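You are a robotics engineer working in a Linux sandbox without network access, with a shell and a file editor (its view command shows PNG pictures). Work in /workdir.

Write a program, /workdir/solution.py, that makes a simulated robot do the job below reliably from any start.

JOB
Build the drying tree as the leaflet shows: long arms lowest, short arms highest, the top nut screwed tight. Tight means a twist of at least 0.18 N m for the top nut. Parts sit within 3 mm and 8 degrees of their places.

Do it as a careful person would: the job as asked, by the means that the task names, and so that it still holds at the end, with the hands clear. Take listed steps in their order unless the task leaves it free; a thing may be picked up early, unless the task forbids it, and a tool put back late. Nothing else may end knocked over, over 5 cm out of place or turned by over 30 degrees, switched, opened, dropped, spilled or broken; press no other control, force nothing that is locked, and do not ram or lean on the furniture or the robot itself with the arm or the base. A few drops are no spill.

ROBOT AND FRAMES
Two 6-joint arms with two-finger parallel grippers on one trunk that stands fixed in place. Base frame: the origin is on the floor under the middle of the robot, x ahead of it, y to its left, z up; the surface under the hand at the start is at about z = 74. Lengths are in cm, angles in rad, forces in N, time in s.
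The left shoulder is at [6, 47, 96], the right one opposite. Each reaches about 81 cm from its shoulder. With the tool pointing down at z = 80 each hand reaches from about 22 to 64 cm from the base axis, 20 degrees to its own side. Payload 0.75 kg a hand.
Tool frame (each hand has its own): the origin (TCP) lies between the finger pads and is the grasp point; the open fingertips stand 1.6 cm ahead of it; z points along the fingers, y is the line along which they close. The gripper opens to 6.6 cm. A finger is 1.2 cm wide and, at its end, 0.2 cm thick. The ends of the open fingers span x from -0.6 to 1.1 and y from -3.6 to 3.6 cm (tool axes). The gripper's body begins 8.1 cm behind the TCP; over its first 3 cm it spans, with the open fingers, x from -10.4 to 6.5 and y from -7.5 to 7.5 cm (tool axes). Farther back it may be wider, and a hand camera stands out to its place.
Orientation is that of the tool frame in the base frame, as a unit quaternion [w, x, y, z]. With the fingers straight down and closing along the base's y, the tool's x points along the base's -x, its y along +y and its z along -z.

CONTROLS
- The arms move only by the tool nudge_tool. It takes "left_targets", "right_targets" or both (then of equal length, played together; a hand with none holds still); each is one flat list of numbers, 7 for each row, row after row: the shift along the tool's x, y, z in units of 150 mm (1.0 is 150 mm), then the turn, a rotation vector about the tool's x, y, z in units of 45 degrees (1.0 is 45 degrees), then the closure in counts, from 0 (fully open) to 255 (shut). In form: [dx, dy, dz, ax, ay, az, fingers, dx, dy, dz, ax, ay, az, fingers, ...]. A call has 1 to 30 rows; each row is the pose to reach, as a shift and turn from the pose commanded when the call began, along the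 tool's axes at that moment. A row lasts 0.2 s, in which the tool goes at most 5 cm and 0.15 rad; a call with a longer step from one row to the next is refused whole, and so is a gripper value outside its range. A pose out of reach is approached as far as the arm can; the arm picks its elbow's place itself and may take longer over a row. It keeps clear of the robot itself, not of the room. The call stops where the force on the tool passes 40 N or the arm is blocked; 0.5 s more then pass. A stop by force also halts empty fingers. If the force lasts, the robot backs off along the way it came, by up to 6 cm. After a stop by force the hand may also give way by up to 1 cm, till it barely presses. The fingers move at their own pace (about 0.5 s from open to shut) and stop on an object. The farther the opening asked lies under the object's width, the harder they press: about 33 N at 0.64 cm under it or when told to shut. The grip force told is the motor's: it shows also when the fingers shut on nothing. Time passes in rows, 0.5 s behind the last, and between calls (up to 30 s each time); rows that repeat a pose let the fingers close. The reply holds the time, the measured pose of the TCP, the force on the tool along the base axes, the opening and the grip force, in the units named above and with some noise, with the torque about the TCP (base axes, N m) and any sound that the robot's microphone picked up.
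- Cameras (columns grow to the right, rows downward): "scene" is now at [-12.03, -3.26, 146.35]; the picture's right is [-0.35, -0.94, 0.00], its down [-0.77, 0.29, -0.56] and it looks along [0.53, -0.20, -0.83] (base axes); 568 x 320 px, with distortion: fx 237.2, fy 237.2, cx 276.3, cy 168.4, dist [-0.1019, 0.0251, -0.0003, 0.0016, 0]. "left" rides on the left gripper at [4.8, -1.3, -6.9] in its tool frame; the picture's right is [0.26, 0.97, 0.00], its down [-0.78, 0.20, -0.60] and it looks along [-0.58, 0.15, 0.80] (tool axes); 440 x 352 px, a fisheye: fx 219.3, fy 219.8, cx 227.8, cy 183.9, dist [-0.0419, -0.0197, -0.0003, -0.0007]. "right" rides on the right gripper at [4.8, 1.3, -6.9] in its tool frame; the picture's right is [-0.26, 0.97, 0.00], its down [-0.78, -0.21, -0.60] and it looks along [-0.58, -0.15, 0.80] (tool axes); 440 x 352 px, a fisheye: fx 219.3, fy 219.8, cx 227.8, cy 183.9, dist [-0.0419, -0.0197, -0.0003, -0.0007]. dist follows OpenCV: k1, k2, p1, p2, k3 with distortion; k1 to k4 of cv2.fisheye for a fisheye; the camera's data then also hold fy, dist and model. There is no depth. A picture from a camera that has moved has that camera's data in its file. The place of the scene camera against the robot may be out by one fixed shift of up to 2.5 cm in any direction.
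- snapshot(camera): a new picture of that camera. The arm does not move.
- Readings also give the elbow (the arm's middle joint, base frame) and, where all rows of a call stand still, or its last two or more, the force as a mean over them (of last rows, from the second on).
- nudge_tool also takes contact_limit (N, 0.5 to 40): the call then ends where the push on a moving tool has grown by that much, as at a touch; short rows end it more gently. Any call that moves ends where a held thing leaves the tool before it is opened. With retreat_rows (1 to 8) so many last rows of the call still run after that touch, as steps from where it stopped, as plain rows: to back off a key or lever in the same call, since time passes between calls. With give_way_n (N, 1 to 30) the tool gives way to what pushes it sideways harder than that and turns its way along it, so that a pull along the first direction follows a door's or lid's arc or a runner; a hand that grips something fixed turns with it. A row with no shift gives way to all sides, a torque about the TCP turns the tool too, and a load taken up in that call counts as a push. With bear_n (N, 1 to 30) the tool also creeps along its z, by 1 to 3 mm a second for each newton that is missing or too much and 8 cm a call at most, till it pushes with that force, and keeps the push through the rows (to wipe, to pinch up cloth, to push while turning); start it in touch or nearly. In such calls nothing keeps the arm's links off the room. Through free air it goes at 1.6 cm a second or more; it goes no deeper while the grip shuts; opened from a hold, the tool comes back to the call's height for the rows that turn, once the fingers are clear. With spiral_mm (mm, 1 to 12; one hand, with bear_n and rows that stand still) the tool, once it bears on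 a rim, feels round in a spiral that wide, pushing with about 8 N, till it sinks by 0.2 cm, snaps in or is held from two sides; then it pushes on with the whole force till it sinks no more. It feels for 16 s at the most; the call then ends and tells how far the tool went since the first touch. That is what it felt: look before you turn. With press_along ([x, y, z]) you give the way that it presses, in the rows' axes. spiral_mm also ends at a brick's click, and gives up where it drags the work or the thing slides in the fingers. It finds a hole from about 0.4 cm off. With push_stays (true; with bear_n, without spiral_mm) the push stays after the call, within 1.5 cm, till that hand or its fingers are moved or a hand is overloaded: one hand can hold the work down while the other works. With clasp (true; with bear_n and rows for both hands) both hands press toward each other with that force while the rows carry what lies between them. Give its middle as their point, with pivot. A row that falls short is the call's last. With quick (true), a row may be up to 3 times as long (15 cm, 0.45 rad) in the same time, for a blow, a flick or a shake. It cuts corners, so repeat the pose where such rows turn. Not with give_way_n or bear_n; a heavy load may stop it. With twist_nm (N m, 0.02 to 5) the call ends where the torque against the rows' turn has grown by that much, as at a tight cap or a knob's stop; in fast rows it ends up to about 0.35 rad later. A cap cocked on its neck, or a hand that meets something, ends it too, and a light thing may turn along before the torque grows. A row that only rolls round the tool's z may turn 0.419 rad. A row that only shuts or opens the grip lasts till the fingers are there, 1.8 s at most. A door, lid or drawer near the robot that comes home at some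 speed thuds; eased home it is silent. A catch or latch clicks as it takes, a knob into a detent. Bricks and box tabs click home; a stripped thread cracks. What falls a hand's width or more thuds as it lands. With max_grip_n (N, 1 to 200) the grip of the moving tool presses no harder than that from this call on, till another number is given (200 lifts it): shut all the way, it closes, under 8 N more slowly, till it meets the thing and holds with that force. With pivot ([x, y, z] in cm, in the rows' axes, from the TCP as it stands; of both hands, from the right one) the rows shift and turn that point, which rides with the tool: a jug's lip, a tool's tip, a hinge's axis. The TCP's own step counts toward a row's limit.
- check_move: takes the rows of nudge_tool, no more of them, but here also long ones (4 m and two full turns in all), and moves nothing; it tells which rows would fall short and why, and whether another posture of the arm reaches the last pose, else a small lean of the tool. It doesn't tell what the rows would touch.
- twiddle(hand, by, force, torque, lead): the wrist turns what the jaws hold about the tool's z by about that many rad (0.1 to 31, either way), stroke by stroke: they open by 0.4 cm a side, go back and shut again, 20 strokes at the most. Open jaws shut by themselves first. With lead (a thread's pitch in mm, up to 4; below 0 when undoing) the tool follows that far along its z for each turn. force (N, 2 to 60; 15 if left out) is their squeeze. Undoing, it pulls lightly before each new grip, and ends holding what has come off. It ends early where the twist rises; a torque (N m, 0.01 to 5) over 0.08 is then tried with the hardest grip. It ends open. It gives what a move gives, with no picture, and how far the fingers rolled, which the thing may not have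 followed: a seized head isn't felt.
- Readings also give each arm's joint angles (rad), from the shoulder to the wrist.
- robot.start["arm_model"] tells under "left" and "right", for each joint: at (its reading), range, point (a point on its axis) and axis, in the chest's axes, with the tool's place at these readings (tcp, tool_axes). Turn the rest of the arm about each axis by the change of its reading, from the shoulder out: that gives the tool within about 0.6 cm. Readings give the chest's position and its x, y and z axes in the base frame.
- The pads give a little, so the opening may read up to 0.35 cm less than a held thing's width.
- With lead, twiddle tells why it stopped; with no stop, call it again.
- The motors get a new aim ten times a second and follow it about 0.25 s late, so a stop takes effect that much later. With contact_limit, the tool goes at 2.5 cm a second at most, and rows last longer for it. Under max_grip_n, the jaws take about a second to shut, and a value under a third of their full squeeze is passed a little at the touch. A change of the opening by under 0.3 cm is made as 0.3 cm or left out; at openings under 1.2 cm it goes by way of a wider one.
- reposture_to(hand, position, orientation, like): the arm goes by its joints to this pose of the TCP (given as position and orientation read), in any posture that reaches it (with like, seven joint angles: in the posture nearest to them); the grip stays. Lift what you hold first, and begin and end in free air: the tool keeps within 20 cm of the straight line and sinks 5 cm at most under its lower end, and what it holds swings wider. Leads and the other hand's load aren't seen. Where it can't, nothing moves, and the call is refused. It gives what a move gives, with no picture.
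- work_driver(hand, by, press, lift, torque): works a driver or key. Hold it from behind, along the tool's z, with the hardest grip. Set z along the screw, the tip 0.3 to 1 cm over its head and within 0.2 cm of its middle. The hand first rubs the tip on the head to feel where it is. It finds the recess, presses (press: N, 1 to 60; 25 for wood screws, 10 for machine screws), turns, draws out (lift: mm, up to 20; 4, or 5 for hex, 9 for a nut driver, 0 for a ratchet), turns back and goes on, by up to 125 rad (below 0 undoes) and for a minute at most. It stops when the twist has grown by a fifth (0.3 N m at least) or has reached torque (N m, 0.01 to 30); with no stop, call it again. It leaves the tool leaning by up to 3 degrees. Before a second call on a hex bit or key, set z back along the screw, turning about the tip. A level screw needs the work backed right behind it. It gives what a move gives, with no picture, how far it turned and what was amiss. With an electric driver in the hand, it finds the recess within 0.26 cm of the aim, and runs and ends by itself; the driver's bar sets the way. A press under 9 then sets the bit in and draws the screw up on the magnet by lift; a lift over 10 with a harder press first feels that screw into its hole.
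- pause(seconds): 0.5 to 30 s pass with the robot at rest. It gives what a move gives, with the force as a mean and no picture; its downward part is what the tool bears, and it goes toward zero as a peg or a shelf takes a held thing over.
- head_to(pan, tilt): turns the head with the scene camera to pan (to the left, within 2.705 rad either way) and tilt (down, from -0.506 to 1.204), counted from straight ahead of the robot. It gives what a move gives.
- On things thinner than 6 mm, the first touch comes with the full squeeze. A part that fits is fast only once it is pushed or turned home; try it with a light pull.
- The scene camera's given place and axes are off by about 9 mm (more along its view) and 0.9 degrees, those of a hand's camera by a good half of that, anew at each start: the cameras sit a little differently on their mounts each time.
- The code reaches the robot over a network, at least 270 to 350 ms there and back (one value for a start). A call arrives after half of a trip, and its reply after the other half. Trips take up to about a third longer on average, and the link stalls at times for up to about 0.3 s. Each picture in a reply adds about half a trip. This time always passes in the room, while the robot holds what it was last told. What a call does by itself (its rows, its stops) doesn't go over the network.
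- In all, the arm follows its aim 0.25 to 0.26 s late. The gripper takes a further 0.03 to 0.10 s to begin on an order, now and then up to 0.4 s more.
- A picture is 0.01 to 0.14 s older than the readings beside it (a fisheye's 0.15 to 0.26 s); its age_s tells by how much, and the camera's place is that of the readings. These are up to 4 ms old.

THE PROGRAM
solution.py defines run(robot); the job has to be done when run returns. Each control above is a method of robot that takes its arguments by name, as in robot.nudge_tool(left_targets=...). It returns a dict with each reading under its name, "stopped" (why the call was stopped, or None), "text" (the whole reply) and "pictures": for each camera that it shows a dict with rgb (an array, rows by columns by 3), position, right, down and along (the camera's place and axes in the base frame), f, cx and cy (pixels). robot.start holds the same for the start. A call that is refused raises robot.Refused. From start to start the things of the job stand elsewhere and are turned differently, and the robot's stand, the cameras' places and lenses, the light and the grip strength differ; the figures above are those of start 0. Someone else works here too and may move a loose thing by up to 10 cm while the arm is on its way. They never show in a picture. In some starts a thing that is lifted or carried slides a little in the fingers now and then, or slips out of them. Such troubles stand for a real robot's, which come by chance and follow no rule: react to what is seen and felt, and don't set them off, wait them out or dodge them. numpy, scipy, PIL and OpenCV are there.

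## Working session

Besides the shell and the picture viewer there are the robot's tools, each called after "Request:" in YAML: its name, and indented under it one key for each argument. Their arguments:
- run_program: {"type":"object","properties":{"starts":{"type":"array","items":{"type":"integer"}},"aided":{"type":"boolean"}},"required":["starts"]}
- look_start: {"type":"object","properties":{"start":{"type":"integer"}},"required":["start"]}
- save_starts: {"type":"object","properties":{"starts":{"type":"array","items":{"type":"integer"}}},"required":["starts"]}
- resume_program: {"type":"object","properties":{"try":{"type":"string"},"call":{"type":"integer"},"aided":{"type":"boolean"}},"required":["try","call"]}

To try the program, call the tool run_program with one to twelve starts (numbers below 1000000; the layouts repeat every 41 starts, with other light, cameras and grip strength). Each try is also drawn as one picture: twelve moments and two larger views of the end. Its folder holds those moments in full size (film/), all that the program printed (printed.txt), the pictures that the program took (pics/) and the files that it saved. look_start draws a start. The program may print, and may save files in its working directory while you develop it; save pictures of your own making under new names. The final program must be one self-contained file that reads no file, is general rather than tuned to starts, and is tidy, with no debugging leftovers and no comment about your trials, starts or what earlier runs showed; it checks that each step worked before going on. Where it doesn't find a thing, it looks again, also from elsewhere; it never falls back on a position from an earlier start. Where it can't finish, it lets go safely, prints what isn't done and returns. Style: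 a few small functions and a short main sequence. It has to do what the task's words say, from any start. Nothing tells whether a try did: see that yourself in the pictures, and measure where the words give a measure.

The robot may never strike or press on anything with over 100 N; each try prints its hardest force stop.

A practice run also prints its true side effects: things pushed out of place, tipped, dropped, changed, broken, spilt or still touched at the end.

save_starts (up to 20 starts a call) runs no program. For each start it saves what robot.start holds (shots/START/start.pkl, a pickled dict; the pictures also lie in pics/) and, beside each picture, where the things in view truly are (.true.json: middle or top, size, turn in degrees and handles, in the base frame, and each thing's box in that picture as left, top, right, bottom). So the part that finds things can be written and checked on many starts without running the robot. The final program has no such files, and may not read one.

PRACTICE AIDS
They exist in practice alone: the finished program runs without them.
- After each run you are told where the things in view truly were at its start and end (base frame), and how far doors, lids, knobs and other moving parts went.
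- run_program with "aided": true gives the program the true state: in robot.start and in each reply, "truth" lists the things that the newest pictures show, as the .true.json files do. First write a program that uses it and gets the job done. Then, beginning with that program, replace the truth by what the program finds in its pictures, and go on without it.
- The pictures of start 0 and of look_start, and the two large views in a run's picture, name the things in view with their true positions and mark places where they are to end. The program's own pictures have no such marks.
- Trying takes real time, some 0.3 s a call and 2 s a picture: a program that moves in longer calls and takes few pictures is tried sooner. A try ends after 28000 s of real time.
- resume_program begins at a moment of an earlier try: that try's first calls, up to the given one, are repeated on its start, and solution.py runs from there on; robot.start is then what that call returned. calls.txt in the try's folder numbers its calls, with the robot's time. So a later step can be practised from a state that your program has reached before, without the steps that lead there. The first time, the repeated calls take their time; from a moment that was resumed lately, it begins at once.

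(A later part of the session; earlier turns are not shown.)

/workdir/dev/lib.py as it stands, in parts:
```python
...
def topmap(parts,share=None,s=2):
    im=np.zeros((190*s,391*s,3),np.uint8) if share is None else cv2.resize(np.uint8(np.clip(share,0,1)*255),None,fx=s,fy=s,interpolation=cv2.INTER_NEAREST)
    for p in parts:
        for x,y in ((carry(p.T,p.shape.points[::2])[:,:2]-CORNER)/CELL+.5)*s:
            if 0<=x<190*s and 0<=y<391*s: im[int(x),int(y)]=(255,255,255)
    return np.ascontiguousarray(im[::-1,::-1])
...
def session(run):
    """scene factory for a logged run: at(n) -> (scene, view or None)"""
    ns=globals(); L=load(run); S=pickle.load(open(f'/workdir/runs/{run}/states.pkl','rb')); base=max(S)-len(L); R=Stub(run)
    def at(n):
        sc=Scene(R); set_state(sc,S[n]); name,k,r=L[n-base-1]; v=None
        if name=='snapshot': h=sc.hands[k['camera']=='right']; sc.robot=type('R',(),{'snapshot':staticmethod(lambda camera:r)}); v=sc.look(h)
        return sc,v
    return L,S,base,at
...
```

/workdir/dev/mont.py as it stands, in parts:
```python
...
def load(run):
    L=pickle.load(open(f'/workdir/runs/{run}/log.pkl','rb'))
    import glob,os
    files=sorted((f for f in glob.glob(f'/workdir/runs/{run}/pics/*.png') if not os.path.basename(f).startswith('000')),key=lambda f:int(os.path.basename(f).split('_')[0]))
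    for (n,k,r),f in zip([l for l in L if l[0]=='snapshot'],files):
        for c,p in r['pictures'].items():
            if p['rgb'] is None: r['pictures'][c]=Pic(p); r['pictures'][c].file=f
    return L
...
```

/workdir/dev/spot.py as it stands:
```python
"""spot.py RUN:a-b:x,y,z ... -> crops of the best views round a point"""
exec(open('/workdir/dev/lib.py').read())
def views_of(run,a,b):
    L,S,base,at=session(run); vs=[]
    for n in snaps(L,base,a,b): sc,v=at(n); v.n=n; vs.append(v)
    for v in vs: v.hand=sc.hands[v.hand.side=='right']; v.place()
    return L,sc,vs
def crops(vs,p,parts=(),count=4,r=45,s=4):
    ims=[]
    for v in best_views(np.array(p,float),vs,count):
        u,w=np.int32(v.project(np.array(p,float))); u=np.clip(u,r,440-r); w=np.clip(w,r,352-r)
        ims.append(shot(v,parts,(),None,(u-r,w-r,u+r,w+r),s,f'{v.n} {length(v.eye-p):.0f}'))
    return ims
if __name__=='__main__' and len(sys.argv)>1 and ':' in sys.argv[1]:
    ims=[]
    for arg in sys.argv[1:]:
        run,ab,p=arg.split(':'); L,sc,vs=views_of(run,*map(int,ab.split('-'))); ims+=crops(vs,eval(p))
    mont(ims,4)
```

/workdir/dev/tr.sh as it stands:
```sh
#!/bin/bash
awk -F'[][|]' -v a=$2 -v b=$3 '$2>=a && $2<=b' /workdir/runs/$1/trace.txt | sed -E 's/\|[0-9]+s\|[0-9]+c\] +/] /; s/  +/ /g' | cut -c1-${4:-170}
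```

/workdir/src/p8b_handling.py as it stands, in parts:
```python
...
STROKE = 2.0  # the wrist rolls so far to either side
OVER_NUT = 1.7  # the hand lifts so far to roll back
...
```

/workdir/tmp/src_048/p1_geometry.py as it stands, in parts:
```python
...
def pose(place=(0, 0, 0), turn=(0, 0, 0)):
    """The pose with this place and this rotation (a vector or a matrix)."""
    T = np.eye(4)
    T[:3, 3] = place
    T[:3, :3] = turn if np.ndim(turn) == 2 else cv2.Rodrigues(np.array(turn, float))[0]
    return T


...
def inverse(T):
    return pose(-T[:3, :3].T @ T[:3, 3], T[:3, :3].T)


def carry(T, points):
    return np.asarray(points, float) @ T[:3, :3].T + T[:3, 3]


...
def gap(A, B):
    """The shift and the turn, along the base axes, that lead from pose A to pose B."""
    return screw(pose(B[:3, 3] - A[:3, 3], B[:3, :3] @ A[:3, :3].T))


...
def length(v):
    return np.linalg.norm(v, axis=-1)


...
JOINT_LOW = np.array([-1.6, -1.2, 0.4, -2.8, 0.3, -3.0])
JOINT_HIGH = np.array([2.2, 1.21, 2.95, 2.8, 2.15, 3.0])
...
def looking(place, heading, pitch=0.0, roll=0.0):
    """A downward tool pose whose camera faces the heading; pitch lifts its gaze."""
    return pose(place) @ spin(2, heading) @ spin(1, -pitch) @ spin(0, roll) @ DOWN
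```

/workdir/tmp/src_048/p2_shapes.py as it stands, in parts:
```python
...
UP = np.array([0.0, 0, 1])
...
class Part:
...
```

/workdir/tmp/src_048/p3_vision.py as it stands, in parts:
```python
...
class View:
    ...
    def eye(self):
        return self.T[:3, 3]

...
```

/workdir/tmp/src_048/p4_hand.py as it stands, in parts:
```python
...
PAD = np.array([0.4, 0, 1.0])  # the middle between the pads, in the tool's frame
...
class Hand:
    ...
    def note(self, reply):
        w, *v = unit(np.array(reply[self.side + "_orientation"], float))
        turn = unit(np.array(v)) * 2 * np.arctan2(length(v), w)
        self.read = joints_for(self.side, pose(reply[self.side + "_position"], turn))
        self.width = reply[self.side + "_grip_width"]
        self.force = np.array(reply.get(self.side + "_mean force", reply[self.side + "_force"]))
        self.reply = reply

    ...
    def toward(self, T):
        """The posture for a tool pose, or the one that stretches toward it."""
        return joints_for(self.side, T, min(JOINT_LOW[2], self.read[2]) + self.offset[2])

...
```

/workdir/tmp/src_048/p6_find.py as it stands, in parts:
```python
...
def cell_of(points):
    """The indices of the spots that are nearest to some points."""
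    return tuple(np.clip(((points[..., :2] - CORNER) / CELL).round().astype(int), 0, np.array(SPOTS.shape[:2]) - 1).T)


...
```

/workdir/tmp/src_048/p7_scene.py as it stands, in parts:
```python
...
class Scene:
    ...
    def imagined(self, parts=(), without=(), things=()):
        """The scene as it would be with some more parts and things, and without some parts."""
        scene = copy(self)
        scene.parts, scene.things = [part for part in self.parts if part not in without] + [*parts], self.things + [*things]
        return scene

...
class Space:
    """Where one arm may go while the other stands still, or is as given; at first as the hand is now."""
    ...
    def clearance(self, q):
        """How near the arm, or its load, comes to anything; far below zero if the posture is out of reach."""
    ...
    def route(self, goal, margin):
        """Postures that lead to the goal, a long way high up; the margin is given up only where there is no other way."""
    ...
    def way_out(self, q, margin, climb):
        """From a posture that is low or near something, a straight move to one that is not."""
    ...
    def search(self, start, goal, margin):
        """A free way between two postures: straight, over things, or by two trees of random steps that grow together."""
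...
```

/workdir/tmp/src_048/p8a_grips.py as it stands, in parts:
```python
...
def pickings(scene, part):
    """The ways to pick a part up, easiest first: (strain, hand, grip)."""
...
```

```bash
cd /workdir; grep -E "TROUBLE" runs/049_*/trace.txt | cut -c15-220 | sed 's/\/trace.txt//'; dev/tr.sh 049_start504 1215 1540 160 | tail -60
```

```text
418:[148|353s|88c] TROUBLE Lost: the foot is not where it was seen  <build place_foot drag examine find_near>
418:[300|679s|109c] TROUBLE Dropped: the dish has slipped from the left hand  <build add_part put_on line_up travel follow play>
492:[1122|2290s|186c] TROUBLE Lost: the nut is not where it was seen  <build add_part fetch lift take_from_table take examine find_near>
498:[223|497s|85c] TROUBLE Lost: the hub is not where it was seen  <build add_part fetch lift take_from_table take examine find_near>
498:[254|574s|95c] TROUBLE Dropped: the hub has slipped from the right hand  <build add_part put_on line_up travel follow play>
504:[121|300s|82c] TROUBLE Lost: the foot is not where it was seen  <build place_foot drag take_from_table take examine find_near>
504:[1489|3247s|256c] TROUBLE Trouble: a move of the left hand was refused: row 1 steps farther than a row can; nothing moved  <build screw_down reach_round travel follow play>
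504:[1500|3264s|259c] TROUBLE Trouble: a move of the left hand was refused: row 1 steps farther than a row can; nothing moved  <build recover recover look_again look_round look_over travel follow 
504:[1508|3277s|262c] TROUBLE Trouble: a move of the left hand was refused: row 1 steps farther than a row can; nothing moved  <build recover recover look_again look_round look_over travel follow 
504:[1514|3288s|265c] TROUBLE Trouble: a move of the left hand was refused: row 1 steps farther than a row can; nothing moved  <build recover recover look_again look_round look_over travel follow 
504:[1524|3302s|267c] TROUBLE Trouble: a move of the left hand was refused: row 1 steps farther than a row can; nothing moved  <build recover recover look_again look_round look_over travel follow 
512:[1006|2034s|201c] TROUBLE Dropped: the hub has slipped from the right hand  <build add_part put_on line_up travel follow play>
513:[774|1587s|162c] TROUBLE Dropped: the medium arm has slipped from the right hand  <build add_part fetch hand_over travel follow play>
520:[190|449s|103c] TROUBLE Lost: the dish is not where it was seen  <build add_part fetch lift take_from_table take examine find_near>
520:[435|963s|142c] TROUBLE Dropped: the nut has slipped from the left hand  <build add_part clear_away set_down travel follow play>
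520:[1345|2796s|259c] TROUBLE NoWay: no hand can get at the nut  <build add_part fetch lift>
520:[1407|2930s|269c] TROUBLE NoWay: no hand can get at the nut  <build add_part fetch lift>
520:[1472|3068s|279c] TROUBLE NoWay: no hand can get at the nut  <build add_part fetch lift>
520:[1534|3202s|289c] TROUBLE NoWay: no hand can get at the nut  <build add_part fetch lift>
522:[254|586s|123c] TROUBLE Lost: the dish is not where it was seen  <build add_part fetch lift take_from_table take examine find_near>
[1258] near short arm [ 0.02 -0.01 -0.02] [ 0.1 -0.1 0.1] share 0.79/4
[1261] taken pad off [0.07 0.1 0. ] turn [ 0. -0.6 0. ] w 1.08
[1263] hold share 0.84/1 pad [-0.15 0.14 0. ] turn [ 0. -0.4 -0.4] w 1.08
[1269] hold share 0.67/1 pad [ 0.02 -0.05 -0.01] turn [-0.1 0.3 0.5] w 1.08
[1269] take short arm@31,-5,118(up -0.9) right tilt 26 w1.2 - at [ 8.8 -0. 0.4]
[1272] near short arm [0.26 0.02 0.68] [0.5 1.3 0.3] share 0.65/1
[1276] near short arm [-0.12 -0.02 0.12] [-0.5 -0.4 -0.1] share 0.73/3
[1279] near short arm [ 0. -0. -0.02] [ 0.1 -0.3 0. ] share 0.72/4
[1282] taken pad off [ 0.08 -0. -0.12] turn [-0. -0.8 -0. ] w 1.08
[1288] handover True
[1289] hold share 0.66/1 pad [-0.1 -0. 0.17] turn [-0. 0.4 -0.1] w 1.08
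[1294] hold share 0.70/1 pad [ 0.14 -0.02 0.09] turn [0. 0.8 0.3] w 1.08
[1294] take short arm@37,-7,110(up 0.7) left tilt 27 w1.2 fit at [0.5 0. 0.8]
[1299] near short arm [-0.17 -0.2 -0.2 ] [-0.1 -0.1 1.6] share 0.48/1
[1303] near short arm [-0.12 0.01 0.19] [0.5 0.4 0.1] share 0.61/3
[1306] near short arm [ 0.06 -0.04 0.14] [ 0.5 -0.1 -0. ] share 0.60/4
[1311] taken pad off [-0.06 0. -0.24] turn [0. 0.3 0. ] w 1.08
[1316] handover True
[1320] hold share 0.66/1 pad [0.01 0. 0.08] turn [-0. 0.3 0. ] w 1.08
[1324] hold share 0.66/3 pad [-0.09 -0.01 0.11] turn [-0. -0.2 0. ] w 1.08
[1325] lined up left tilt 22 room 0.34
[1325] base moved [-0.09 -0.27 0.04] [ 0.5 -0.1 -0.7] tilt [ 0.8 -0.7] share 0.73/3
[1329] thread True pecks 1 -31,18,-92 >-55,28,-144
[1332] slid [0.35 0.2 0.21] [ 0.7 -0.2 -0.2] F [-0.6 3.5 8.3]
[1336] height left -0.08 share 0.65 views 1
[1336] 21 nut
[1336] take nut@54,21,76 left tilt 0 w3.3 fit at [ 0. -0. 2.6]
[1344] near nut [-0.13 0.15 0.07] [-0.1 0.1 -0.1] share 0.77/1
[1348] near nut [ 0. -0.01 -0.04] [-0.5 -0.3 -0.1] share 0.72/3
[1351] near nut [ 0. -0.02 0.03] [-0.4 -0.2 -0.2] share 0.72/4
[1355] taken pad off [ 0.16 -0.16 -0.16] turn [-0. -1.1 -0. ] w 3.22
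[1360] hold share 0.66/1 pad [-0.03 0.05 -0.08] turn [ 0. -0. -0.] w 3.22
[1364] hold share 0.69/3 pad [0.01 0.01 0. ] turn [0. 0.2 0. ] w 3.22
[1365] lined up left tilt 3 room 0.16
[1365] base moved [-0.15 0.6 0.04] [ 2.8 0.4 -0.7] tilt [ 2.6 -0.8] share 0.63/3
[1370] thread True pecks 2 9,47,5 26,25,-59 >43,30,-61
[1372] stroke True -2.16>1.82 w 3.25 moved [ 0.14 0.2 -0.22] room 0.16 
[1375] 22 screw
[1382] near nut [-0.16 -0.15 -0.06] [ 0.2 -0.1 0. ] share 0.84/1
[1388] stroke True -1.99>2.00 w 3.22 moved [ 0.2 0.01 -0.31] room 0.27 
[1397] near nut [ 0.01 0.03 -0.06] [ 0.1 -0.1 -0. ] share 0.93/1
[1402] stroke True -1.99>1.99 w 3.32 moved [ 0.04 0.15 -0.01] room 0.26 
[1412] near nut [ 0.02 -0.04 -0.08] [-0.1 -0.3 0. ] share 0.90/1
[1419] stroke True -1.99>1.99 w 3.25 moved [ 0.01 -0.11 -0.24] room 0.26 
[1427] near nut [ 0.01 0.05 -0.08] [ 0.1 -0.1 0. ] share 0.91/1
[1433] stroke True -1.99>1.99 w 3.29 moved [ 0.01 -0. -0.21] room 0.28 
[1439] near nut [ 0.02 0.01 -0.09] [ 0.1 -0. -0. ] share 0.87/1
[1445] stroke True -1.99>1.99 w 3.29 moved [ 0.16 -0.13 -0.21] room 0.29 
[1453] near nut [ 0.02 -0. -0.07] [-0. -0.3 0. ] share 0.85/1
[1458] stroke True -1.99>1.99 w 3.22 moved [ 0.18 -0.08 -0.08] room 0.28 
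[1464] near nut [ 0.01 0. -0.07] [-0. -0.2 0. ] share 0.92/1
[1470] stroke True -1.99>2.00 w 3.32 moved [ 0.12 -0.07 -0.29] room 0.29 
[1476] near nut [ 0.01 -0.02 -0.08] [-0.1 -0.3 0. ] share 0.88/1
[1482] stroke True -1.99>2.00 w 3.22 moved [ 0.07 0.07 -0.37] room 0.29 
[1489] TROUBLE Trouble: a move of the left hand was refused: row 1 steps farther than a row can; nothing moved <build screw_down reach_round travel follow play>
[1500] TROUBLE Trouble: a move of the left hand was refused: row 1 steps farther than a row can; nothing moved <build recover recover look_again look_round look
[1508] TROUBLE Trouble: a move of the left hand was refused: row 1 steps farther than a row can; nothing moved <build recover recover look_again look_round look
[1514] TROUBLE Trouble: a move of the left hand was refused: row 1 steps farther than a row can; nothing moved <build recover recover look_again look_round look
[1524] TROUBLE Trouble: a move of the left hand was refused: row 1 steps farther than a row can; nothing moved <build recover recover look_again look_round look
[1532] GIVING UP at a move of the left hand was refused: row 1 steps farther than a row can; nothing moved
```

View /workdir/runs/049_start504/film.png

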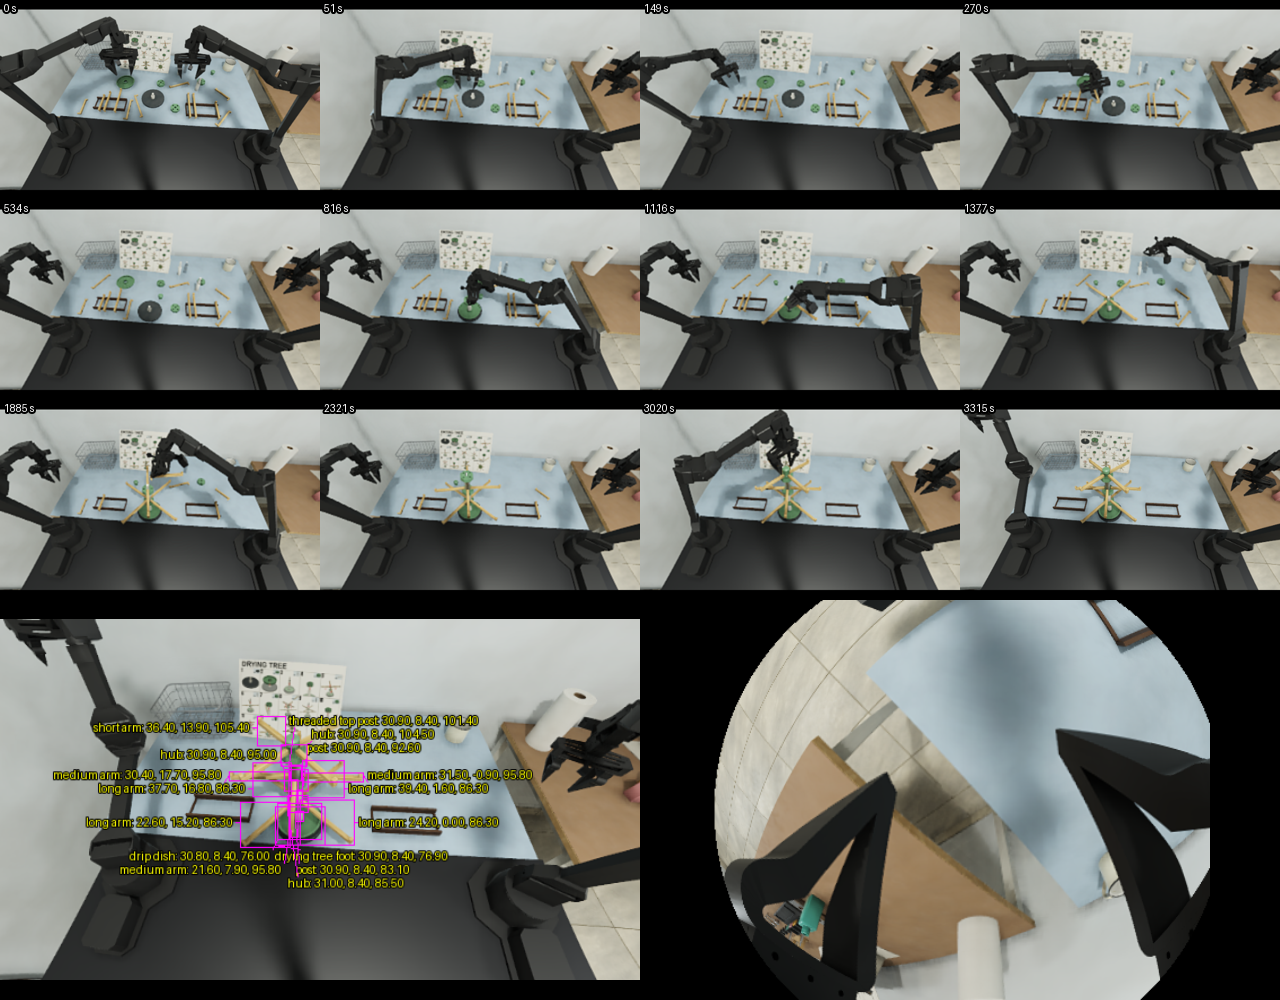

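```bash
cd /workdir && cat > tmp/q13.py <<'EOF'
exec(open('/workdir/dev/lib.py').read())
run,a,b,side=sys.argv[1],int(sys.argv[2]),int(sys.argv[3]),sys.argv[4]
L,S,base,at=session(run)
for n in range(a,b+1):
    name,k,r=L[n-base-1]
    if side+'_targets' not in k: print(n,name,list(k)); continue
    rows=np.reshape(k[side+'_targets'],(-1,7)); h=at(n)[0].hands[side=='right']; h.note(r)
    print(n,len(rows),'pos',np.array(r[side+'_position']).round(0),'ja',np.array(r[side+'_joint angles']),'ik',h.read,r['stopped'] or '', [l for l in r['text'].split('\n') if 'short' in l or 'reach' in l])
print(JOINT_LOW,JOINT_HIGH,h.offset)
EOF
python3 tmp/q13.py 049_start504 1470 1503 left | cut -c1-330; sed -n 95,135p src/p1_geometry.py
```

```text
DOWN = spin(1, np.pi)
MIRROR = {"right": np.eye(4), "left": np.diag([1.0, -1, 1, 1])}
SHOULDER, UPPER_ARM, FOREARM, HAND = pose((6, -47, 96)), pose((6, 0, 30)), pose((0, 0, 30)), pose((0, 0, 20))
JOINT_LOW = np.array([-1.6, -1.2, 0.4, -2.8, 0.3, -3.0])
JOINT_HIGH = np.array([2.2, 1.21, 2.95, 2.8, 2.15, 3.0])


def links(side, q):
    """The poses of the elbow, the wrist and the tool at the joint angles q."""
    elbow = SHOULDER @ spin(2, q[0]) @ spin(1, q[1]) @ UPPER_ARM
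    wrist = elbow @ spin(1, q[2]) @ FOREARM
    tool = wrist @ spin(2, q[3]) @ spin(1, q[4]) @ spin(2, q[5]) @ HAND
    return [MIRROR[side] @ T @ MIRROR[side] for T in (elbow, wrist, tool)]


def tool_at(side, q):
    return links(side, q)[2]


def joints_for(side, T, straightest=0.0):
    """The joint angles for a tool pose; where the pose is too far, the arm points at it with the elbow at its straightest."""
    T = MIRROR[side] @ T @ MIRROR[side]
    wrist = T[:3, 3] - HAND[2, 3] * T[:3, 2] - SHOULDER[:3, 3]
    upper, fore, crank = length(UPPER_ARM[:3, 3]), FOREARM[2, 3], np.arctan2(UPPER_ARM[0, 3], UPPER_ARM[2, 3])
    bend = max(np.arccos(np.clip((wrist @ wrist - upper ** 2 - fore ** 2) / (2 * upper * fore), -1, 1)), straightest - crank)
    waist = np.arctan2(wrist[1], wrist[0])
    lean = np.arctan2(length(wrist[:2]), wrist[2]) - np.arctan2(fore * np.sin(bend), upper + fore * np.cos(bend))
    M = (spin(2, waist) @ spin(1, lean + bend)).T @ T
    return np.array([waist, lean - crank, bend + crank, np.arctan2(M[1, 2], M[0, 2]),
                     np.arccos(np.clip(M[2, 2], -1, 1)), np.arctan2(M[2, 1], -M[2, 0])])


def jacobian(side, q, held=np.eye(4)):
    """How a pose that rides with the tool moves with each joint (6 x 6, base axes)."""
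    T = tool_at(side, q) @ held
    return np.array([gap(T, tool_at(side, q + step) @ held) for step in np.eye(6) * 1e-4]).T / 1e-4


def looking(place, heading, pitch=0.0, roll=0.0):
    """A downward tool pose whose camera faces the heading; pitch lifts its gaze."""
    return pose(place) @ spin(2, heading) @ spin(1, -pitch) @ spin(0, roll) @ DOWNTraceback (most recent call last):
  File "/workdir/tmp/q13.py", line 7, in <module>
    rows=np.reshape(k[side+'_targets'],(-1,7)); h=at(n)[0].hands[side=='right']; h.note(r)
                                                  ~~^^^
  File "<string>", line 53, in at
KeyError: 1470
```

```bash
cd /workdir && sed -i 's/h=at(n)\[0\]/h=at(min(S,key=lambda m:abs(m-n)))[0]/' tmp/q13.py; python3 tmp/q13.py 049_start504 1470 1503 left | cut -c1-330; sed -n 1485,1494p runs/049_start504/calls.txt | cut -c1-200; cat dev/logbot.py | head -40
```

```text
1470 30 pos [ 31.   8. 109.] ja [ 1.    0.42  0.    0.89 -0.02  1.86 -1.98] ik [ 1.    0.42  0.89 -0.02  1.86 -1.98]  []
1471 4 pos [ 31.   8. 109.] ja [ 1.    0.42  0.    0.89 -0.02  1.87 -1.98] ik [ 1.    0.42  0.89 -0.02  1.87 -1.98]  []
1472 5 pos [ 31.   8. 109.] ja [ 1.    0.42  0.    0.89 -0.02  1.86 -1.98] ik [ 1.    0.42  0.89 -0.02  1.86 -1.98]  []
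1473 3 pos [ 31.   8. 110.] ja [ 1.    0.45  0.    0.78 -0.02  1.94 -1.98] ik [ 1.    0.45  0.78 -0.02  1.94 -1.98]  []
1474 20 pos [ 32.   8. 110.] ja [ 1.    0.45  0.    0.78 -0.04  1.93  0.01] ik [ 1.    0.45  0.78 -0.04  1.93  0.01]  []
1475 20 pos [ 32.   9. 111.] ja [ 1.    0.44  0.    0.8  -0.05  1.92  2.01] ik [ 1.    0.44  0.8  -0.05  1.92  2.01]  []
1476 snapshot ['camera']
1477 3 pos [ 31.   9. 111.] ja [ 1.01  0.41  0.    0.83 -0.05  1.89  2.01] ik [ 1.01  0.41  0.84 -0.05  1.89  2.01]  []
1478 3 pos [ 32.   9. 110.] ja [ 1.    0.4   0.    0.89 -0.05  1.85  2.  ] ik [ 1.    0.4   0.89 -0.05  1.86  2.  ]  []
1479 4 pos [ 31.   9. 109.] ja [ 1.    0.4   0.    0.89 -0.05  1.86  2.02] ik [ 1.    0.4   0.89 -0.05  1.86  2.02]  []
1480 4 pos [ 32.   9. 109.] ja [ 1.    0.41  0.    0.89 -0.05  1.85  2.  ] ik [ 1.    0.41  0.89 -0.05  1.86  2.  ]  []
1481 5 pos [ 31.   9. 109.] ja [ 1.    0.41  0.    0.9  -0.05  1.86  2.  ] ik [ 1.    0.41  0.9  -0.05  1.86  2.  ]  []
1482 30 pos [ 31.   8. 109.] ja [ 1.    0.41  0.    0.9  -0.01  1.86 -1.98] ik [ 1.    0.41  0.9  -0.02  1.86 -1.98]  []
1483 4 pos [ 31.   8. 109.] ja [ 1.    0.41  0.    0.9  -0.01  1.86 -1.98] ik [ 1.    0.41  0.9  -0.02  1.86 -1.98]  []
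1484 5 pos [ 31.   8. 109.] ja [ 1.    0.41  0.    0.9  -0.01  1.86 -1.98] ik [ 1.    0.41  0.9  -0.01  1.86 -1.98]  []
1485 3 pos [ 31.   9. 110.] ja [ 1.    0.44  0.    0.8  -0.01  1.94 -1.97] ik [ 1.    0.44  0.8  -0.01  1.94 -1.97]  []
1486 15 pos [ 11.  13. 135.] ja [ 1.33 -0.02  0.    0.62  0.18  1.9  -0.29] ik [ 1.33 -0.02  0.63  0.19  1.9  -0.29]  []
1487 15 pos [ -2.  39. 150.] ja [ 1.64 -0.47  0.    0.43  0.41  1.87  1.38] ik [-1.5  -0.16  0.44 -2.69  2.09  1.48]  []
1488 19 pos [  9.  71. 145.] ja [ 2.47 -0.82  0.    0.56  1.22  1.93  0.98] ik [-0.67  0.06  0.57 -1.76  2.03  1.37]  []
1489 19 pos [ 36.  67. 135.] ja [ 3.06 -1.02  0.    0.66  1.69  2.1   0.8 ] ik [-0.08  0.17  0.66 -1.22  1.99  1.32]  ['left hand out of reach, approached as far as the arm can: row 12 (row 12: joint 1 at its end (1 is at the shoulder); short by 2.3 cm and 0.07 rad)']
1490 5 pos [ 36.  67. 135.] ja [ 3.06 -1.02  0.    0.66  1.69  2.1   0.8 ] ik [-0.08  0.17  0.66 -1.22  1.99  1.32]  []
1491 6 pos [ 36.  74. 134.] ja [ 2.84 -0.98  0.    0.51  1.93  2.01  0.89] ik [-0.3   0.27  0.51 -1.1   1.88  1.2 ]  []
1492 20 pos [ 39.  74. 126.] ja [ 2.79 -1.26  0.    0.94  2.09  2.19  0.16] ik [-0.35  0.12  0.95 -0.79  1.72  0.81]  ['left hand out of reach, approached as far as the arm can: row 8 (row 8: joint 5 at its end (1 is at the shoulder); short by 2.1 cm and 0.122 rad)']
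1493 nudge_tool ['right_targets']
1494 21 pos [ 39.  74. 125.] ja [ 2.79 -1.27  0.    0.95  2.1   2.2   0.17] ik [-0.35  0.13  0.95 -0.78  1.71  0.81]  ['left hand out of reach, approached as far as the arm can: row 1 (row 1: joint 5 at its end (1 is at the shoulder); short by 0.9 cm and 0.017 rad)']
1495 snapshot ['camera']
1496 23 pos [ 40.  74. 125.] ja [ 2.79 -1.28  0.    0.95  2.11  2.2   0.16] ik [-0.35  0.14  0.96 -0.78  1.71  0.8 ]  ['left hand out of reach, approached as far as the arm can: row 1 (row 1: joint 5 at its end (1 is at the shoulder); short by 0.8 cm and 0.035 rad)']
1497 snapshot ['camera']
1498 18 pos [ 40.  74. 125.] ja [ 2.81 -1.28  0.    0.95  2.11  2.2   0.15] ik [-0.34  0.14  0.96 -0.78  1.7   0.79]  ['left hand out of reach, approached as far as the arm can: row 1 (row 1: joint 5 at its end (1 is at the shoulder); short by 0.7 cm and 0.035 rad)']
1499 snapshot ['camera']
1500 15 pos [ 41.  73. 124.] ja [ 2.82 -1.3   0.    0.97  2.11  2.2   0.11] ik [-0.32  0.14  0.97 -0.77  1.69  0.76]  ['left hand out of reach, approached as far as the arm can: row 2 (row 2: joint 5 at its end (1 is at the shoulder); short by 1.2 cm and 0.07 rad)']
1501 5 pos [ 41.  73. 124.] ja [ 2.82 -1.3   0.    0.97  2.12  2.2   0.11] ik [-0.32  0.14  0.97 -0.77  1.69  0.76]  []
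1502 14 pos [ 41.  73. 124.] ja [ 2.82 -1.31  0.    0.97  2.12  2.2   0.1 ] ik [-0.32  0.15  0.97 -0.77  1.69  0.75]  ['left hand out of reach, approached as far as the arm can: row 1 (row 1: joint 5 at its end (1 is at the shoulder); short by 0.6 cm and 0.035 rad)']
1503 nudge_tool ['right_targets']
[-1.6 -1.2  0.4 -2.8  0.3 -3. ] [2.2  1.21 2.95 2.8  2.15 3.  ] [-0.02 -0.   -0.02  0.05  0.01 -0.02]
1485 3230.3 s nudge_tool
1486 3234.4 s nudge_tool
1487 3238.6 s nudge_tool
1488 3243.4 s nudge_tool
1489 3246.7 s nudge_tool
1490 3248.9 s nudge_tool
1491 3251.0 s nudge_tool
1492 3253.6 s nudge_tool
1493 3255.7 s nudge_tool
1494 3259.3 s nudge_tool


# ---- dev only
import pickle, time, traceback, sys
np.set_printoptions(suppress=True, linewidth=200, precision=2)
class LogRobot:
    def __init__(s, r, start=None, base=0): s.r = r; s.start = start or r.start; s.Refused = r.Refused; s.log = []; s.base = base; s.states = {}; s.views = []
    def __getattr__(s, name):
        def f(**k):
            r = getattr(s.r, name)(**k); s.log.append((name, k, {**r, 'pictures': {c: {**p, 'rgb': None} for c, p in r.get('pictures', {}).items()}})); return r
        return f
    @property
    def clock(s): return next((l[2]['clock'] for l in s.log[::-1] if 'clock' in l[2]), 0)
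    @property
    def n(s): return s.base + len(s.log)
    def save(s):
        pickle.dump(s.log, open('log.pkl', 'wb')); pickle.dump(s.start, open('start.pkl', 'wb')); pickle.dump(s.states, open('states.pkl', 'wb'))
HAND_KEYS = ('offset', 'lead', 'closure', 'mount', 'white', 'vivid', 'read', 'width', 'hold', 'force', 'grip')
def state_of(scene):
    scene = getattr(scene.robot, '__dict__', {}).get('scene', scene)
    ix = lambda p: None if p is None else scene.parts.index(p)
    return dict(hands=[{**{k: getattr(h, k) for k in HAND_KEYS}, 'grip': h.grip and (h.grip.hold, h.grip.width, h.grip.fits), 'held': ix(h.held)} for h in scene.hands], parts=[(p.kind, p.T.copy()) for p in scene.parts],
                tree=[ix(p) for p in scene.tree], things=scene.things, planned=[(p.kind, p.T) for p in scene.planned[len(scene.tree):]])
def mark(scene, label=''):
    scene.robot.states[scene.robot.n] = state_of(scene)
    if label: print(f'[{scene.robot.n}] {label}')
def set_state(scene, st):
    scene.parts = [Part(k, T) for k, T in st['parts']]; scene.tree = [scene.parts[i] for i in st['tree']]; scene.things = st['things']
    scene.planned = scene.tree + [Part(*p) for p in st.get('planned', [])]
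    for h, d in zip(scene.hands, st['hands']):
        for k in HAND_KEYS: setattr(h, k, d.get(k))
        h.vivid = h.vivid or 1; h.grip = h.grip and Grip(*h.grip); h.held = None if d['held'] is None else scene.parts[d['held']]
def restored(robot, run, n):
    folder = f'/workdir/runs/{run}/'
    scene = Scene(LogRobot(robot, pickle.load(open(folder + 'start.pkl', 'rb')), n)); set_state(scene, pickle.load(open(folder + 'states.pkl', 'rb'))[n]); return scene
_look = Scene.look
def _logged_look(s, h):
    v = _look(s, h); mark(s); v.n = s.robot.n; return v
Scene.look = _logged_look
def guarded(scene, fn):
```

```bash
cd /workdir && cat > tmp/q14.py <<'EOF'
exec(open('/workdir/dev/lib.py').read())
L,S,base,at=session('049_start504'); sc=at(1476)[0]; h=sc.hands[0]; h.note(L[1484][2]); nut=sc.tree[-1]; nut.T=at(1489)[0].tree[-1].T
x,y,_=nut.middle-h.shoulder; goal=h.toward(looking(carry(nut.T,2.6*UP)+OVER_NUT*UP,np.arctan2(y,x)+STROKE)@pose(-PAD))
sp=Space(sc,h); print(h.q,goal,np.array([sp.clearance(q) for q in np.linspace(h.q,goal,21)]))
for q in (h.q,goal):
    print(np.array(sp.way_out(q,1.2,False))); print(np.array([sp.clearance(q-l*np.eye(6)[1]) for l in np.linspace(0,.1,11)]))
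print(np.array(sp.route(goal,1.2)))
import os
for run in sorted(os.listdir('runs')):
    if run[:3] in('046','048','049'):
        L=pickle.load(open(f'runs/{run}/log.pkl','rb')); J=np.array([[r[s+'_joint angles'] for s in('left','right')] for _,_,r in L if 'left_joint angles' in r]); th=(J[...,1]+J[...,3]/2+.1).min(1)
        print(run[4:],np.sort(th)[:3],th.argmin(),end=' | ')
EOF
python3 tmp/q14.py
```

```text
[ 0.98  0.44  0.79  0.04  1.95 -1.99] [ 0.99  0.42  0.8  -0.    1.92  1.99] [1.29 1.25 1.17 1.17 1.11 1.19 1.21 1.28 1.35 1.43 1.52 1.41 1.36 1.29 1.24 1.23 1.19 1.26 1.27 1.38 1.44]
[[ 0.98  0.44  0.79  0.04  1.95 -1.99]]
[1.29 1.16 1.04 0.92 1.33 1.81 2.16 2.16 2.16 2.16 2.16]
[[ 0.99  0.42  0.8  -0.    1.92  1.99]]
[1.44 1.29 1.14 1.48 1.97 2.2  2.37 2.46 2.46 2.46 2.46]
[[ 0.97  0.45  0.77  0.06  1.94 -1.66]
 [ 0.99  0.42  0.8  -0.    1.92  1.99]]
start210 [0.48 0.52 0.57] 966 | start222 [0.35 0.36 0.42] 1229 | start224 [0.33 0.34 0.46] 906 | start248 [0.64 0.68 0.7 ] 1219 | start250 [0.33 0.54 0.56] 1124 | start255 [0.42 0.55 0.56] 1052 | start264 [0.03 0.39 0.42] 1097 | start273 [0.4  0.5  0.55] 1120 | start64 [0.31 0.4  0.61] 1022 | start413 [0.5  0.57 0.64] 908 | start417 [0.35 0.42 0.44] 1041 | start418 [0.39 0.59 0.61] 1100 | start421 [0.48 0.51 0.58] 1015 | start423 [0.33 0.39 0.43] 1101 | start424 [0.27 0.41 0.49] 925 | start426 [0.45 0.53 0.54] 955 | start436 [0.18 0.34 0.34] 1162 | start447 [0.2  0.5  0.53] 953 | start450 [0.52 0.59 0.6 ] 1010 | start418 [0.6  0.61 0.61] 1106 | start492 [0.23 0.37 0.4 ] 857 | start498 [0.55 0.57 0.58] 831 | start502 [0.36 0.42 0.55] 1094 | start504 [-0.82 -0.79 -0.79] 1199 | start507 [0.45 0.59 0.63] 859 | start512 [0.4  0.54 0.57] 892 | start513 [0.56 0.57 0.71] 1076 | start520 [0.53 0.53 0.6 ] 507 | start522 [0.29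 0.35 0.46] 1159 | 
```

```bash
cd /workdir && dev/tr.sh 049_start520 400 475 170; dev/tr.sh 049_start520 1340 1410 170; cat > tmp/q15.py <<'EOF'
exec(open('/workdir/dev/lib.py').read())
L,S,base,at=session('049_start520'); last=None
for n in sorted(S):
    T=[T for k,T in S[n]['parts'] if k=='nut']; s=str([(t[:3,3].round(0),t[:3,2].round(1)) for t in T])
    if s!=last: print(n,s); last=s
EOF
python3 tmp/q15.py
```

```text
[408] slid [-0.12 0.16 0.16] [-0.2 0.5 0.2] F [-0.5 3.6 5. ]
[412] height left -0.05 share 0.87 views 1
[412] 5 long arm
[415] take nut@44,1,76 left tilt 11 w3.3 - at [-0. 0. 2.6]
[419] near nut [-0.13 0.04 0.14] [-0.1 -0.3 -0.6] share 0.82/1
[423] near nut [ 0.04 -0.06 0.1 ] [-0.2 -0.2 -0.7] share 0.81/3
[426] near nut [0.01 0. 0.03] [-0.1 -0.1 -0.9] share 0.82/4
[429] taken pad off [-0.13 0.13 0. ] turn [-0. 0.4 -0. ] w 3.17
[431] hold share 0.72/1 pad [ 0.11 -0.08 -0.06] turn [ 0. -0.1 0. ] w 3.17
[435] TROUBLE Dropped: the nut has slipped from the left hand <build add_part clear_away set_down travel follow play>
[455] looked again, missing {}
[455] 5 long arm
[455] take medium arm@45,16,75(up -0.0) left tilt 0 w1.2 - at [11.8 0.2 0.6]
[458] near medium arm [-0.04 -0.15 -0.23] [-0.2 -0.5 0.4] share 0.80/1
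[462] near medium arm [0.05 0.07 0.04] [-0.2 0.2 0.6] share 0.83/3
[465] near medium arm [-0.02 -0.02 -0.01] [ 0. -0. -0.] share 0.81/4
[468] taken pad off [-0.03 0.01 0. ] turn [ 0. -0.1 -0. ] w 1.08
[470] hold share 0.51/1 pad [ 0.04 0.03 -0.01] turn [-0. -2.5 0.2] w 1.08
[472] hold share 0.76/1 pad [0.04 0.15 0. ] turn [ 0. 1.3 -0.2] w 1.08
[1341] slid [-0.11 -0.17 0.01] [-0.6 -0.4 0.1] F [ 1.7 -1.5 10.8]
[1345] height left 0.10 share 0.68 views 1
[1345] 21 nut
[1345] TROUBLE NoWay: no hand can get at the nut <build add_part fetch lift>
[1407] tree moved [-0.56 0.65 -0.49] [ 0.8 0.5 -0.1] share 0.66/5
[1407] looked again, missing {}
[1407] 21 nut
[1407] TROUBLE NoWay: no hand can get at the nut <build add_part fetch lift>
6 []
91 [(array([ 36., -48.,  74.]), array([-0., -0.,  1.]))]
159 [(array([ 36., -48.,  74.]), array([0., 0., 1.]))]
169 [(array([ 36., -48.,  77.]), array([0., 0., 1.]))]
174 [(array([44.,  1., 77.]), array([-0., -0.,  1.]))]
190 [(array([44.,  1., 74.]), array([0., 0., 1.]))]
421 [(array([44.,  1., 74.]), array([ 0., -0.,  1.]))]
431 [(array([44.,  2., 77.]), array([ 0., -0.,  1.]))]
435 [(array([62., 37., 77.]), array([-0., -0.,  1.]))]
442 []
455 [(array([77., 38., 75.]), array([-0.5,  0.8,  0.2]))]
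1594 [(array([77., 39., 75.]), array([-0.5,  0.8,  0.2]))]
```

View /workdir/runs/049_start520/film.png

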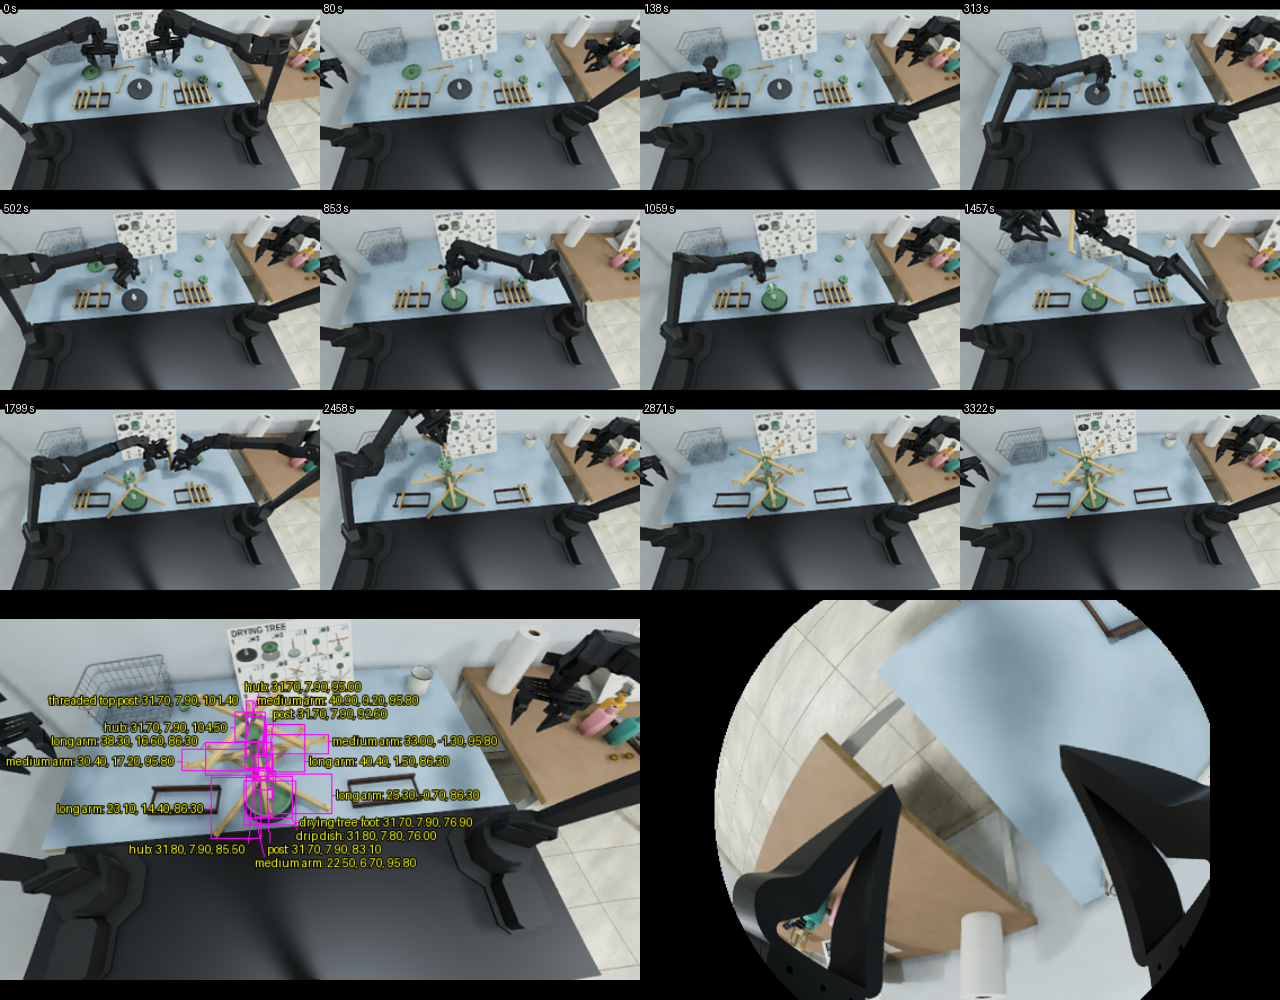

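```bash
cd /workdir && python3 tmp/q13.py 049_start520 429 436 left | cut -c1-260; cat > tmp/q16.py <<'EOF'
import sys; sys.argv=sys.argv[:1]
exec(open('/workdir/dev/spot.py').read())
L,sc,vs=views_of('049_start520',1346,1407); nut=[p for p in sc.parts if p.kind=='nut'][0]
print(nut.middle,[ (t,d[cell_of(nut.middle)]) for t,d in sc.things])
print(len(pickings(sc,nut))); s2=sc.imagined(); s2.things=sc.things[:1]; print([(round(w[0],2),round(np.degrees(np.arccos(-(nut.T@inverse(w[2].hold))[2,2])))) for w in pickings(s2,nut)])
m=np.zeros((190,391,3)); m[...,2]=sc.things[1][1]==0; m[...,1]=sc.things[0][1]==0
im=topmap(sc.parts,m,3); ims=crops(vs,nut.middle,[nut],3,95,2); a=np.hstack(ims); a=cv2.resize(a,(im.shape[1],a.shape[0]*im.shape[1]//a.shape[1])); cv2.imwrite('tmp/a.png',np.vstack([im,a]))
EOF
python3 tmp/q16.py
```

```text
429 5 pos [45.  1. 78.] ja [ 0.84  0.97  0.    0.96  0.14  1.   -0.34] ik [ 0.84  0.97  0.96  0.13  1.   -0.33]  []
430 5 pos [45.  1. 80.] ja [ 0.83  0.93  0.    0.95  0.13  1.06 -0.32] ik [ 0.83  0.93  0.95  0.13  1.06 -0.32]  []
431 snapshot ['camera']
432 7 pos [45.  1. 92.] ja [ 0.83  0.83  0.    0.76  0.13  1.36 -0.31] ik [ 0.83  0.82  0.77  0.13  1.36 -0.31]  []
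433 15 pos [62. 37. 97.] ja [0.17 0.56 0.   1.07 0.02 1.2  0.35] ik [0.17 0.56 1.07 0.02 1.19 0.35]  []
434 5 pos [63. 37. 93.] ja [ 0.18  0.66  0.    1.03 -0.01  1.22  0.36] ik [ 0.18  0.66  1.04 -0.01  1.22  0.36]  []
435 7 pos [62. 37. 81.] ja [ 0.18  0.8   0.    1.2  -0.03  0.93  0.39] ik [ 0.19  0.8   1.2  -0.03  0.92  0.4 ] stopped in row 7 (left hand): the held thing left the tool; the commanded pose is now the measured one []
436 5 pos [62. 37. 81.] ja [ 0.18  0.8   0.    1.2  -0.04  0.93  0.39] ik [ 0.19  0.8   1.2  -0.04  0.93  0.39]  []
[-1.6 -1.2  0.4 -2.8  0.3 -3. ] [2.2  1.21 2.95 2.8  2.15 3.  ] [ 0.02 -0.   -0.   -0.06  0.03  0.02]
[75.63 39.94 75.3 ] [(76.0, np.float64(36.800000000000004)), (104.0, np.float64(4.0))]
0
[]
```

View /workdir/tmp/a.png

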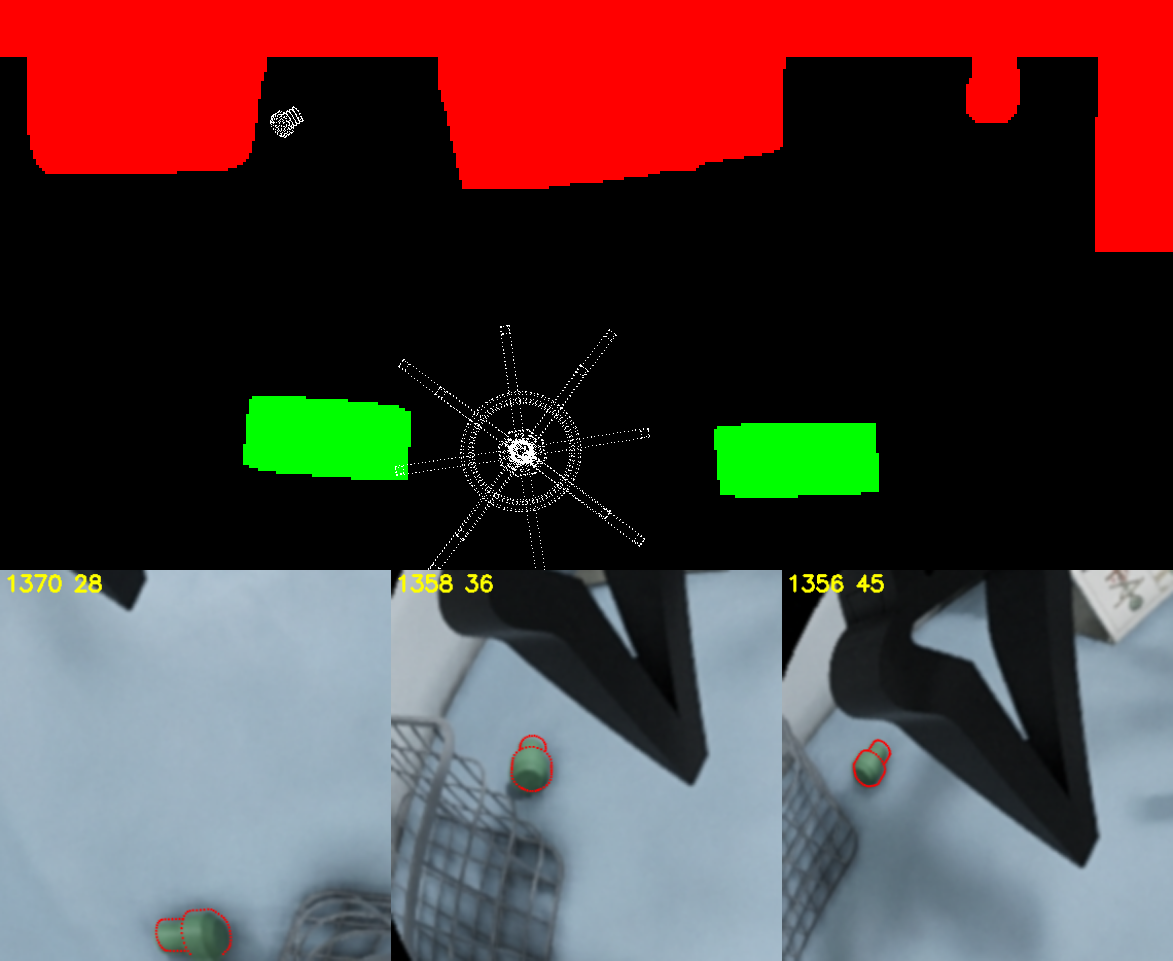

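```bash
cd /workdir && cat > tmp/q17.py <<'EOF'
exec(open('/workdir/dev/lib.py').read())
import os,re
N=0
for run in sorted(os.listdir('runs')):
    f=f'runs/{run}/trace.txt'
    if run[:3] not in('034','037','038','040','046','048','049') or not os.path.exists(f): continue
    N+=1; hits=[]; taken=0
    for l in open(f):
        n=re.match(r'\[(\d+)\|(\d+)s',l)
        if not n: continue
        if ' taken pad' in l: taken,t0=map(int,n.groups())
        m=re.search(r'Dropped: the (.*) has slipped from the (\w+)',l)
        if m: hits.append((int(n.group(1)),taken,int(n.group(2))-t0,*m.groups()))
    if not hits: continue
    L=pickle.load(open(f'runs/{run}/log.pkl','rb')); S=pickle.load(open(f'runs/{run}/states.pkl','rb'))
    for n,taken,dt,kind,side in hits:
        p=np.array(L[n-1][2][side+'_position']); p0=np.array(L[taken-1][2][side+'_position'])
        before=[T for k,T in S[min(m for m in S if m>=n)]['parts'] if k==kind]; after=None
        for m in sorted(S):
            if m>n:
                new=[Part(k,T) for k,T in S[m]['parts'] if k==kind and all(length(gap(T,B)*[1,1,1,3,3,3])>1.2 for B in before)]
                if new: after=new[0]; break
        print(run[:3],run[9:],kind,f'{dt}s calls {n-taken} carried {length((p-p0)[:2]):.0f} up {p[2]-p0[2]:.0f} at {p[:2].round()}', after and f'went {length((after.middle-p)[:2]):.0f} up {after.T[2,2]:.1f}')
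print(N)
EOF
python3 tmp/q17.py
```

```text
034 11 long arm 3s calls 2 carried 0 up 0 at [55. -6.] went 8 up -0.0
037 21 long arm 6s calls 3 carried 0 up 5 at [43. 16.] went 6 up 1.0
037 37 medium arm 4s calls 2 carried 0 up 13 at [22. 29.] went 5 up 1.0
037 37 hub 3s calls 1 carried 0 up 3 at [ 69. -43.] went 1 up 1.0
037 37 short arm 2s calls 1 carried 0 up 3 at [ 24. -42.] went 5 up 1.0
038 29 long arm 3s calls 1 carried 0 up 3 at [35.  6.] went 2 up -0.0
038 29 long arm 6s calls 3 carried 1 up 16 at [ 64. -57.] went 6 up -1.0
040 125 medium arm 6s calls 3 carried 5 up 13 at [ 36. -44.] went 8 up -1.0
040 79 dish 3s calls 1 carried 0 up 3 at [55. 26.] went 1 up 1.0
040 79 long arm 7s calls 3 carried 11 up 16 at [32.  8.] went 1 up 0.0
040 79 medium arm 7s calls 3 carried 1 up 13 at [32. 48.] went 3 up -0.0
046 224 medium arm 7s calls 3 carried 0 up 15 at [ 50. -15.] went 1 up 0.0
046 250 short arm 2s calls 1 carried 0 up 3 at [ 23. -28.] went 4 up 1.0
046 264 long arm 6s calls 3 carried 1 up 7 at [36. 20.] went 7 up 1.0
048 418 medium arm 9s calls 4 carried 10 up 16 at [54. 36.] went 3 up 0.0
048 418 short arm 4s calls 2 carried 0 up 12 at [ 31. -41.] went 5 up 1.0
048 418 short arm 3s calls 1 carried 0 up 3 at [ 43. -54.] went 2 up 0.0
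048 447 long arm 3s calls 1 carried 0 up 3 at [39. 22.] went 7 up 1.0
048 450 hub 4s calls 2 carried 0 up 16 at [63. -5.] went 4 up 1.0
049 418 dish 5s calls 2 carried 0 up 16 at [57. 21.] went 1 up 1.0
049 498 hub 5s calls 2 carried 0 up 14 at [ 56. -39.] went 0 up 1.0
049 512 hub 5s calls 2 carried 0 up 16 at [ 73. -43.] went 2 up 1.0
049 513 medium arm 7s calls 3 carried 0 up 16 at [ 47. -57.] went 2 up 0.0
049 520 nut 24s calls 6 carried 40 up 3 at [62. 37.] went 14 up 0.2
61
```

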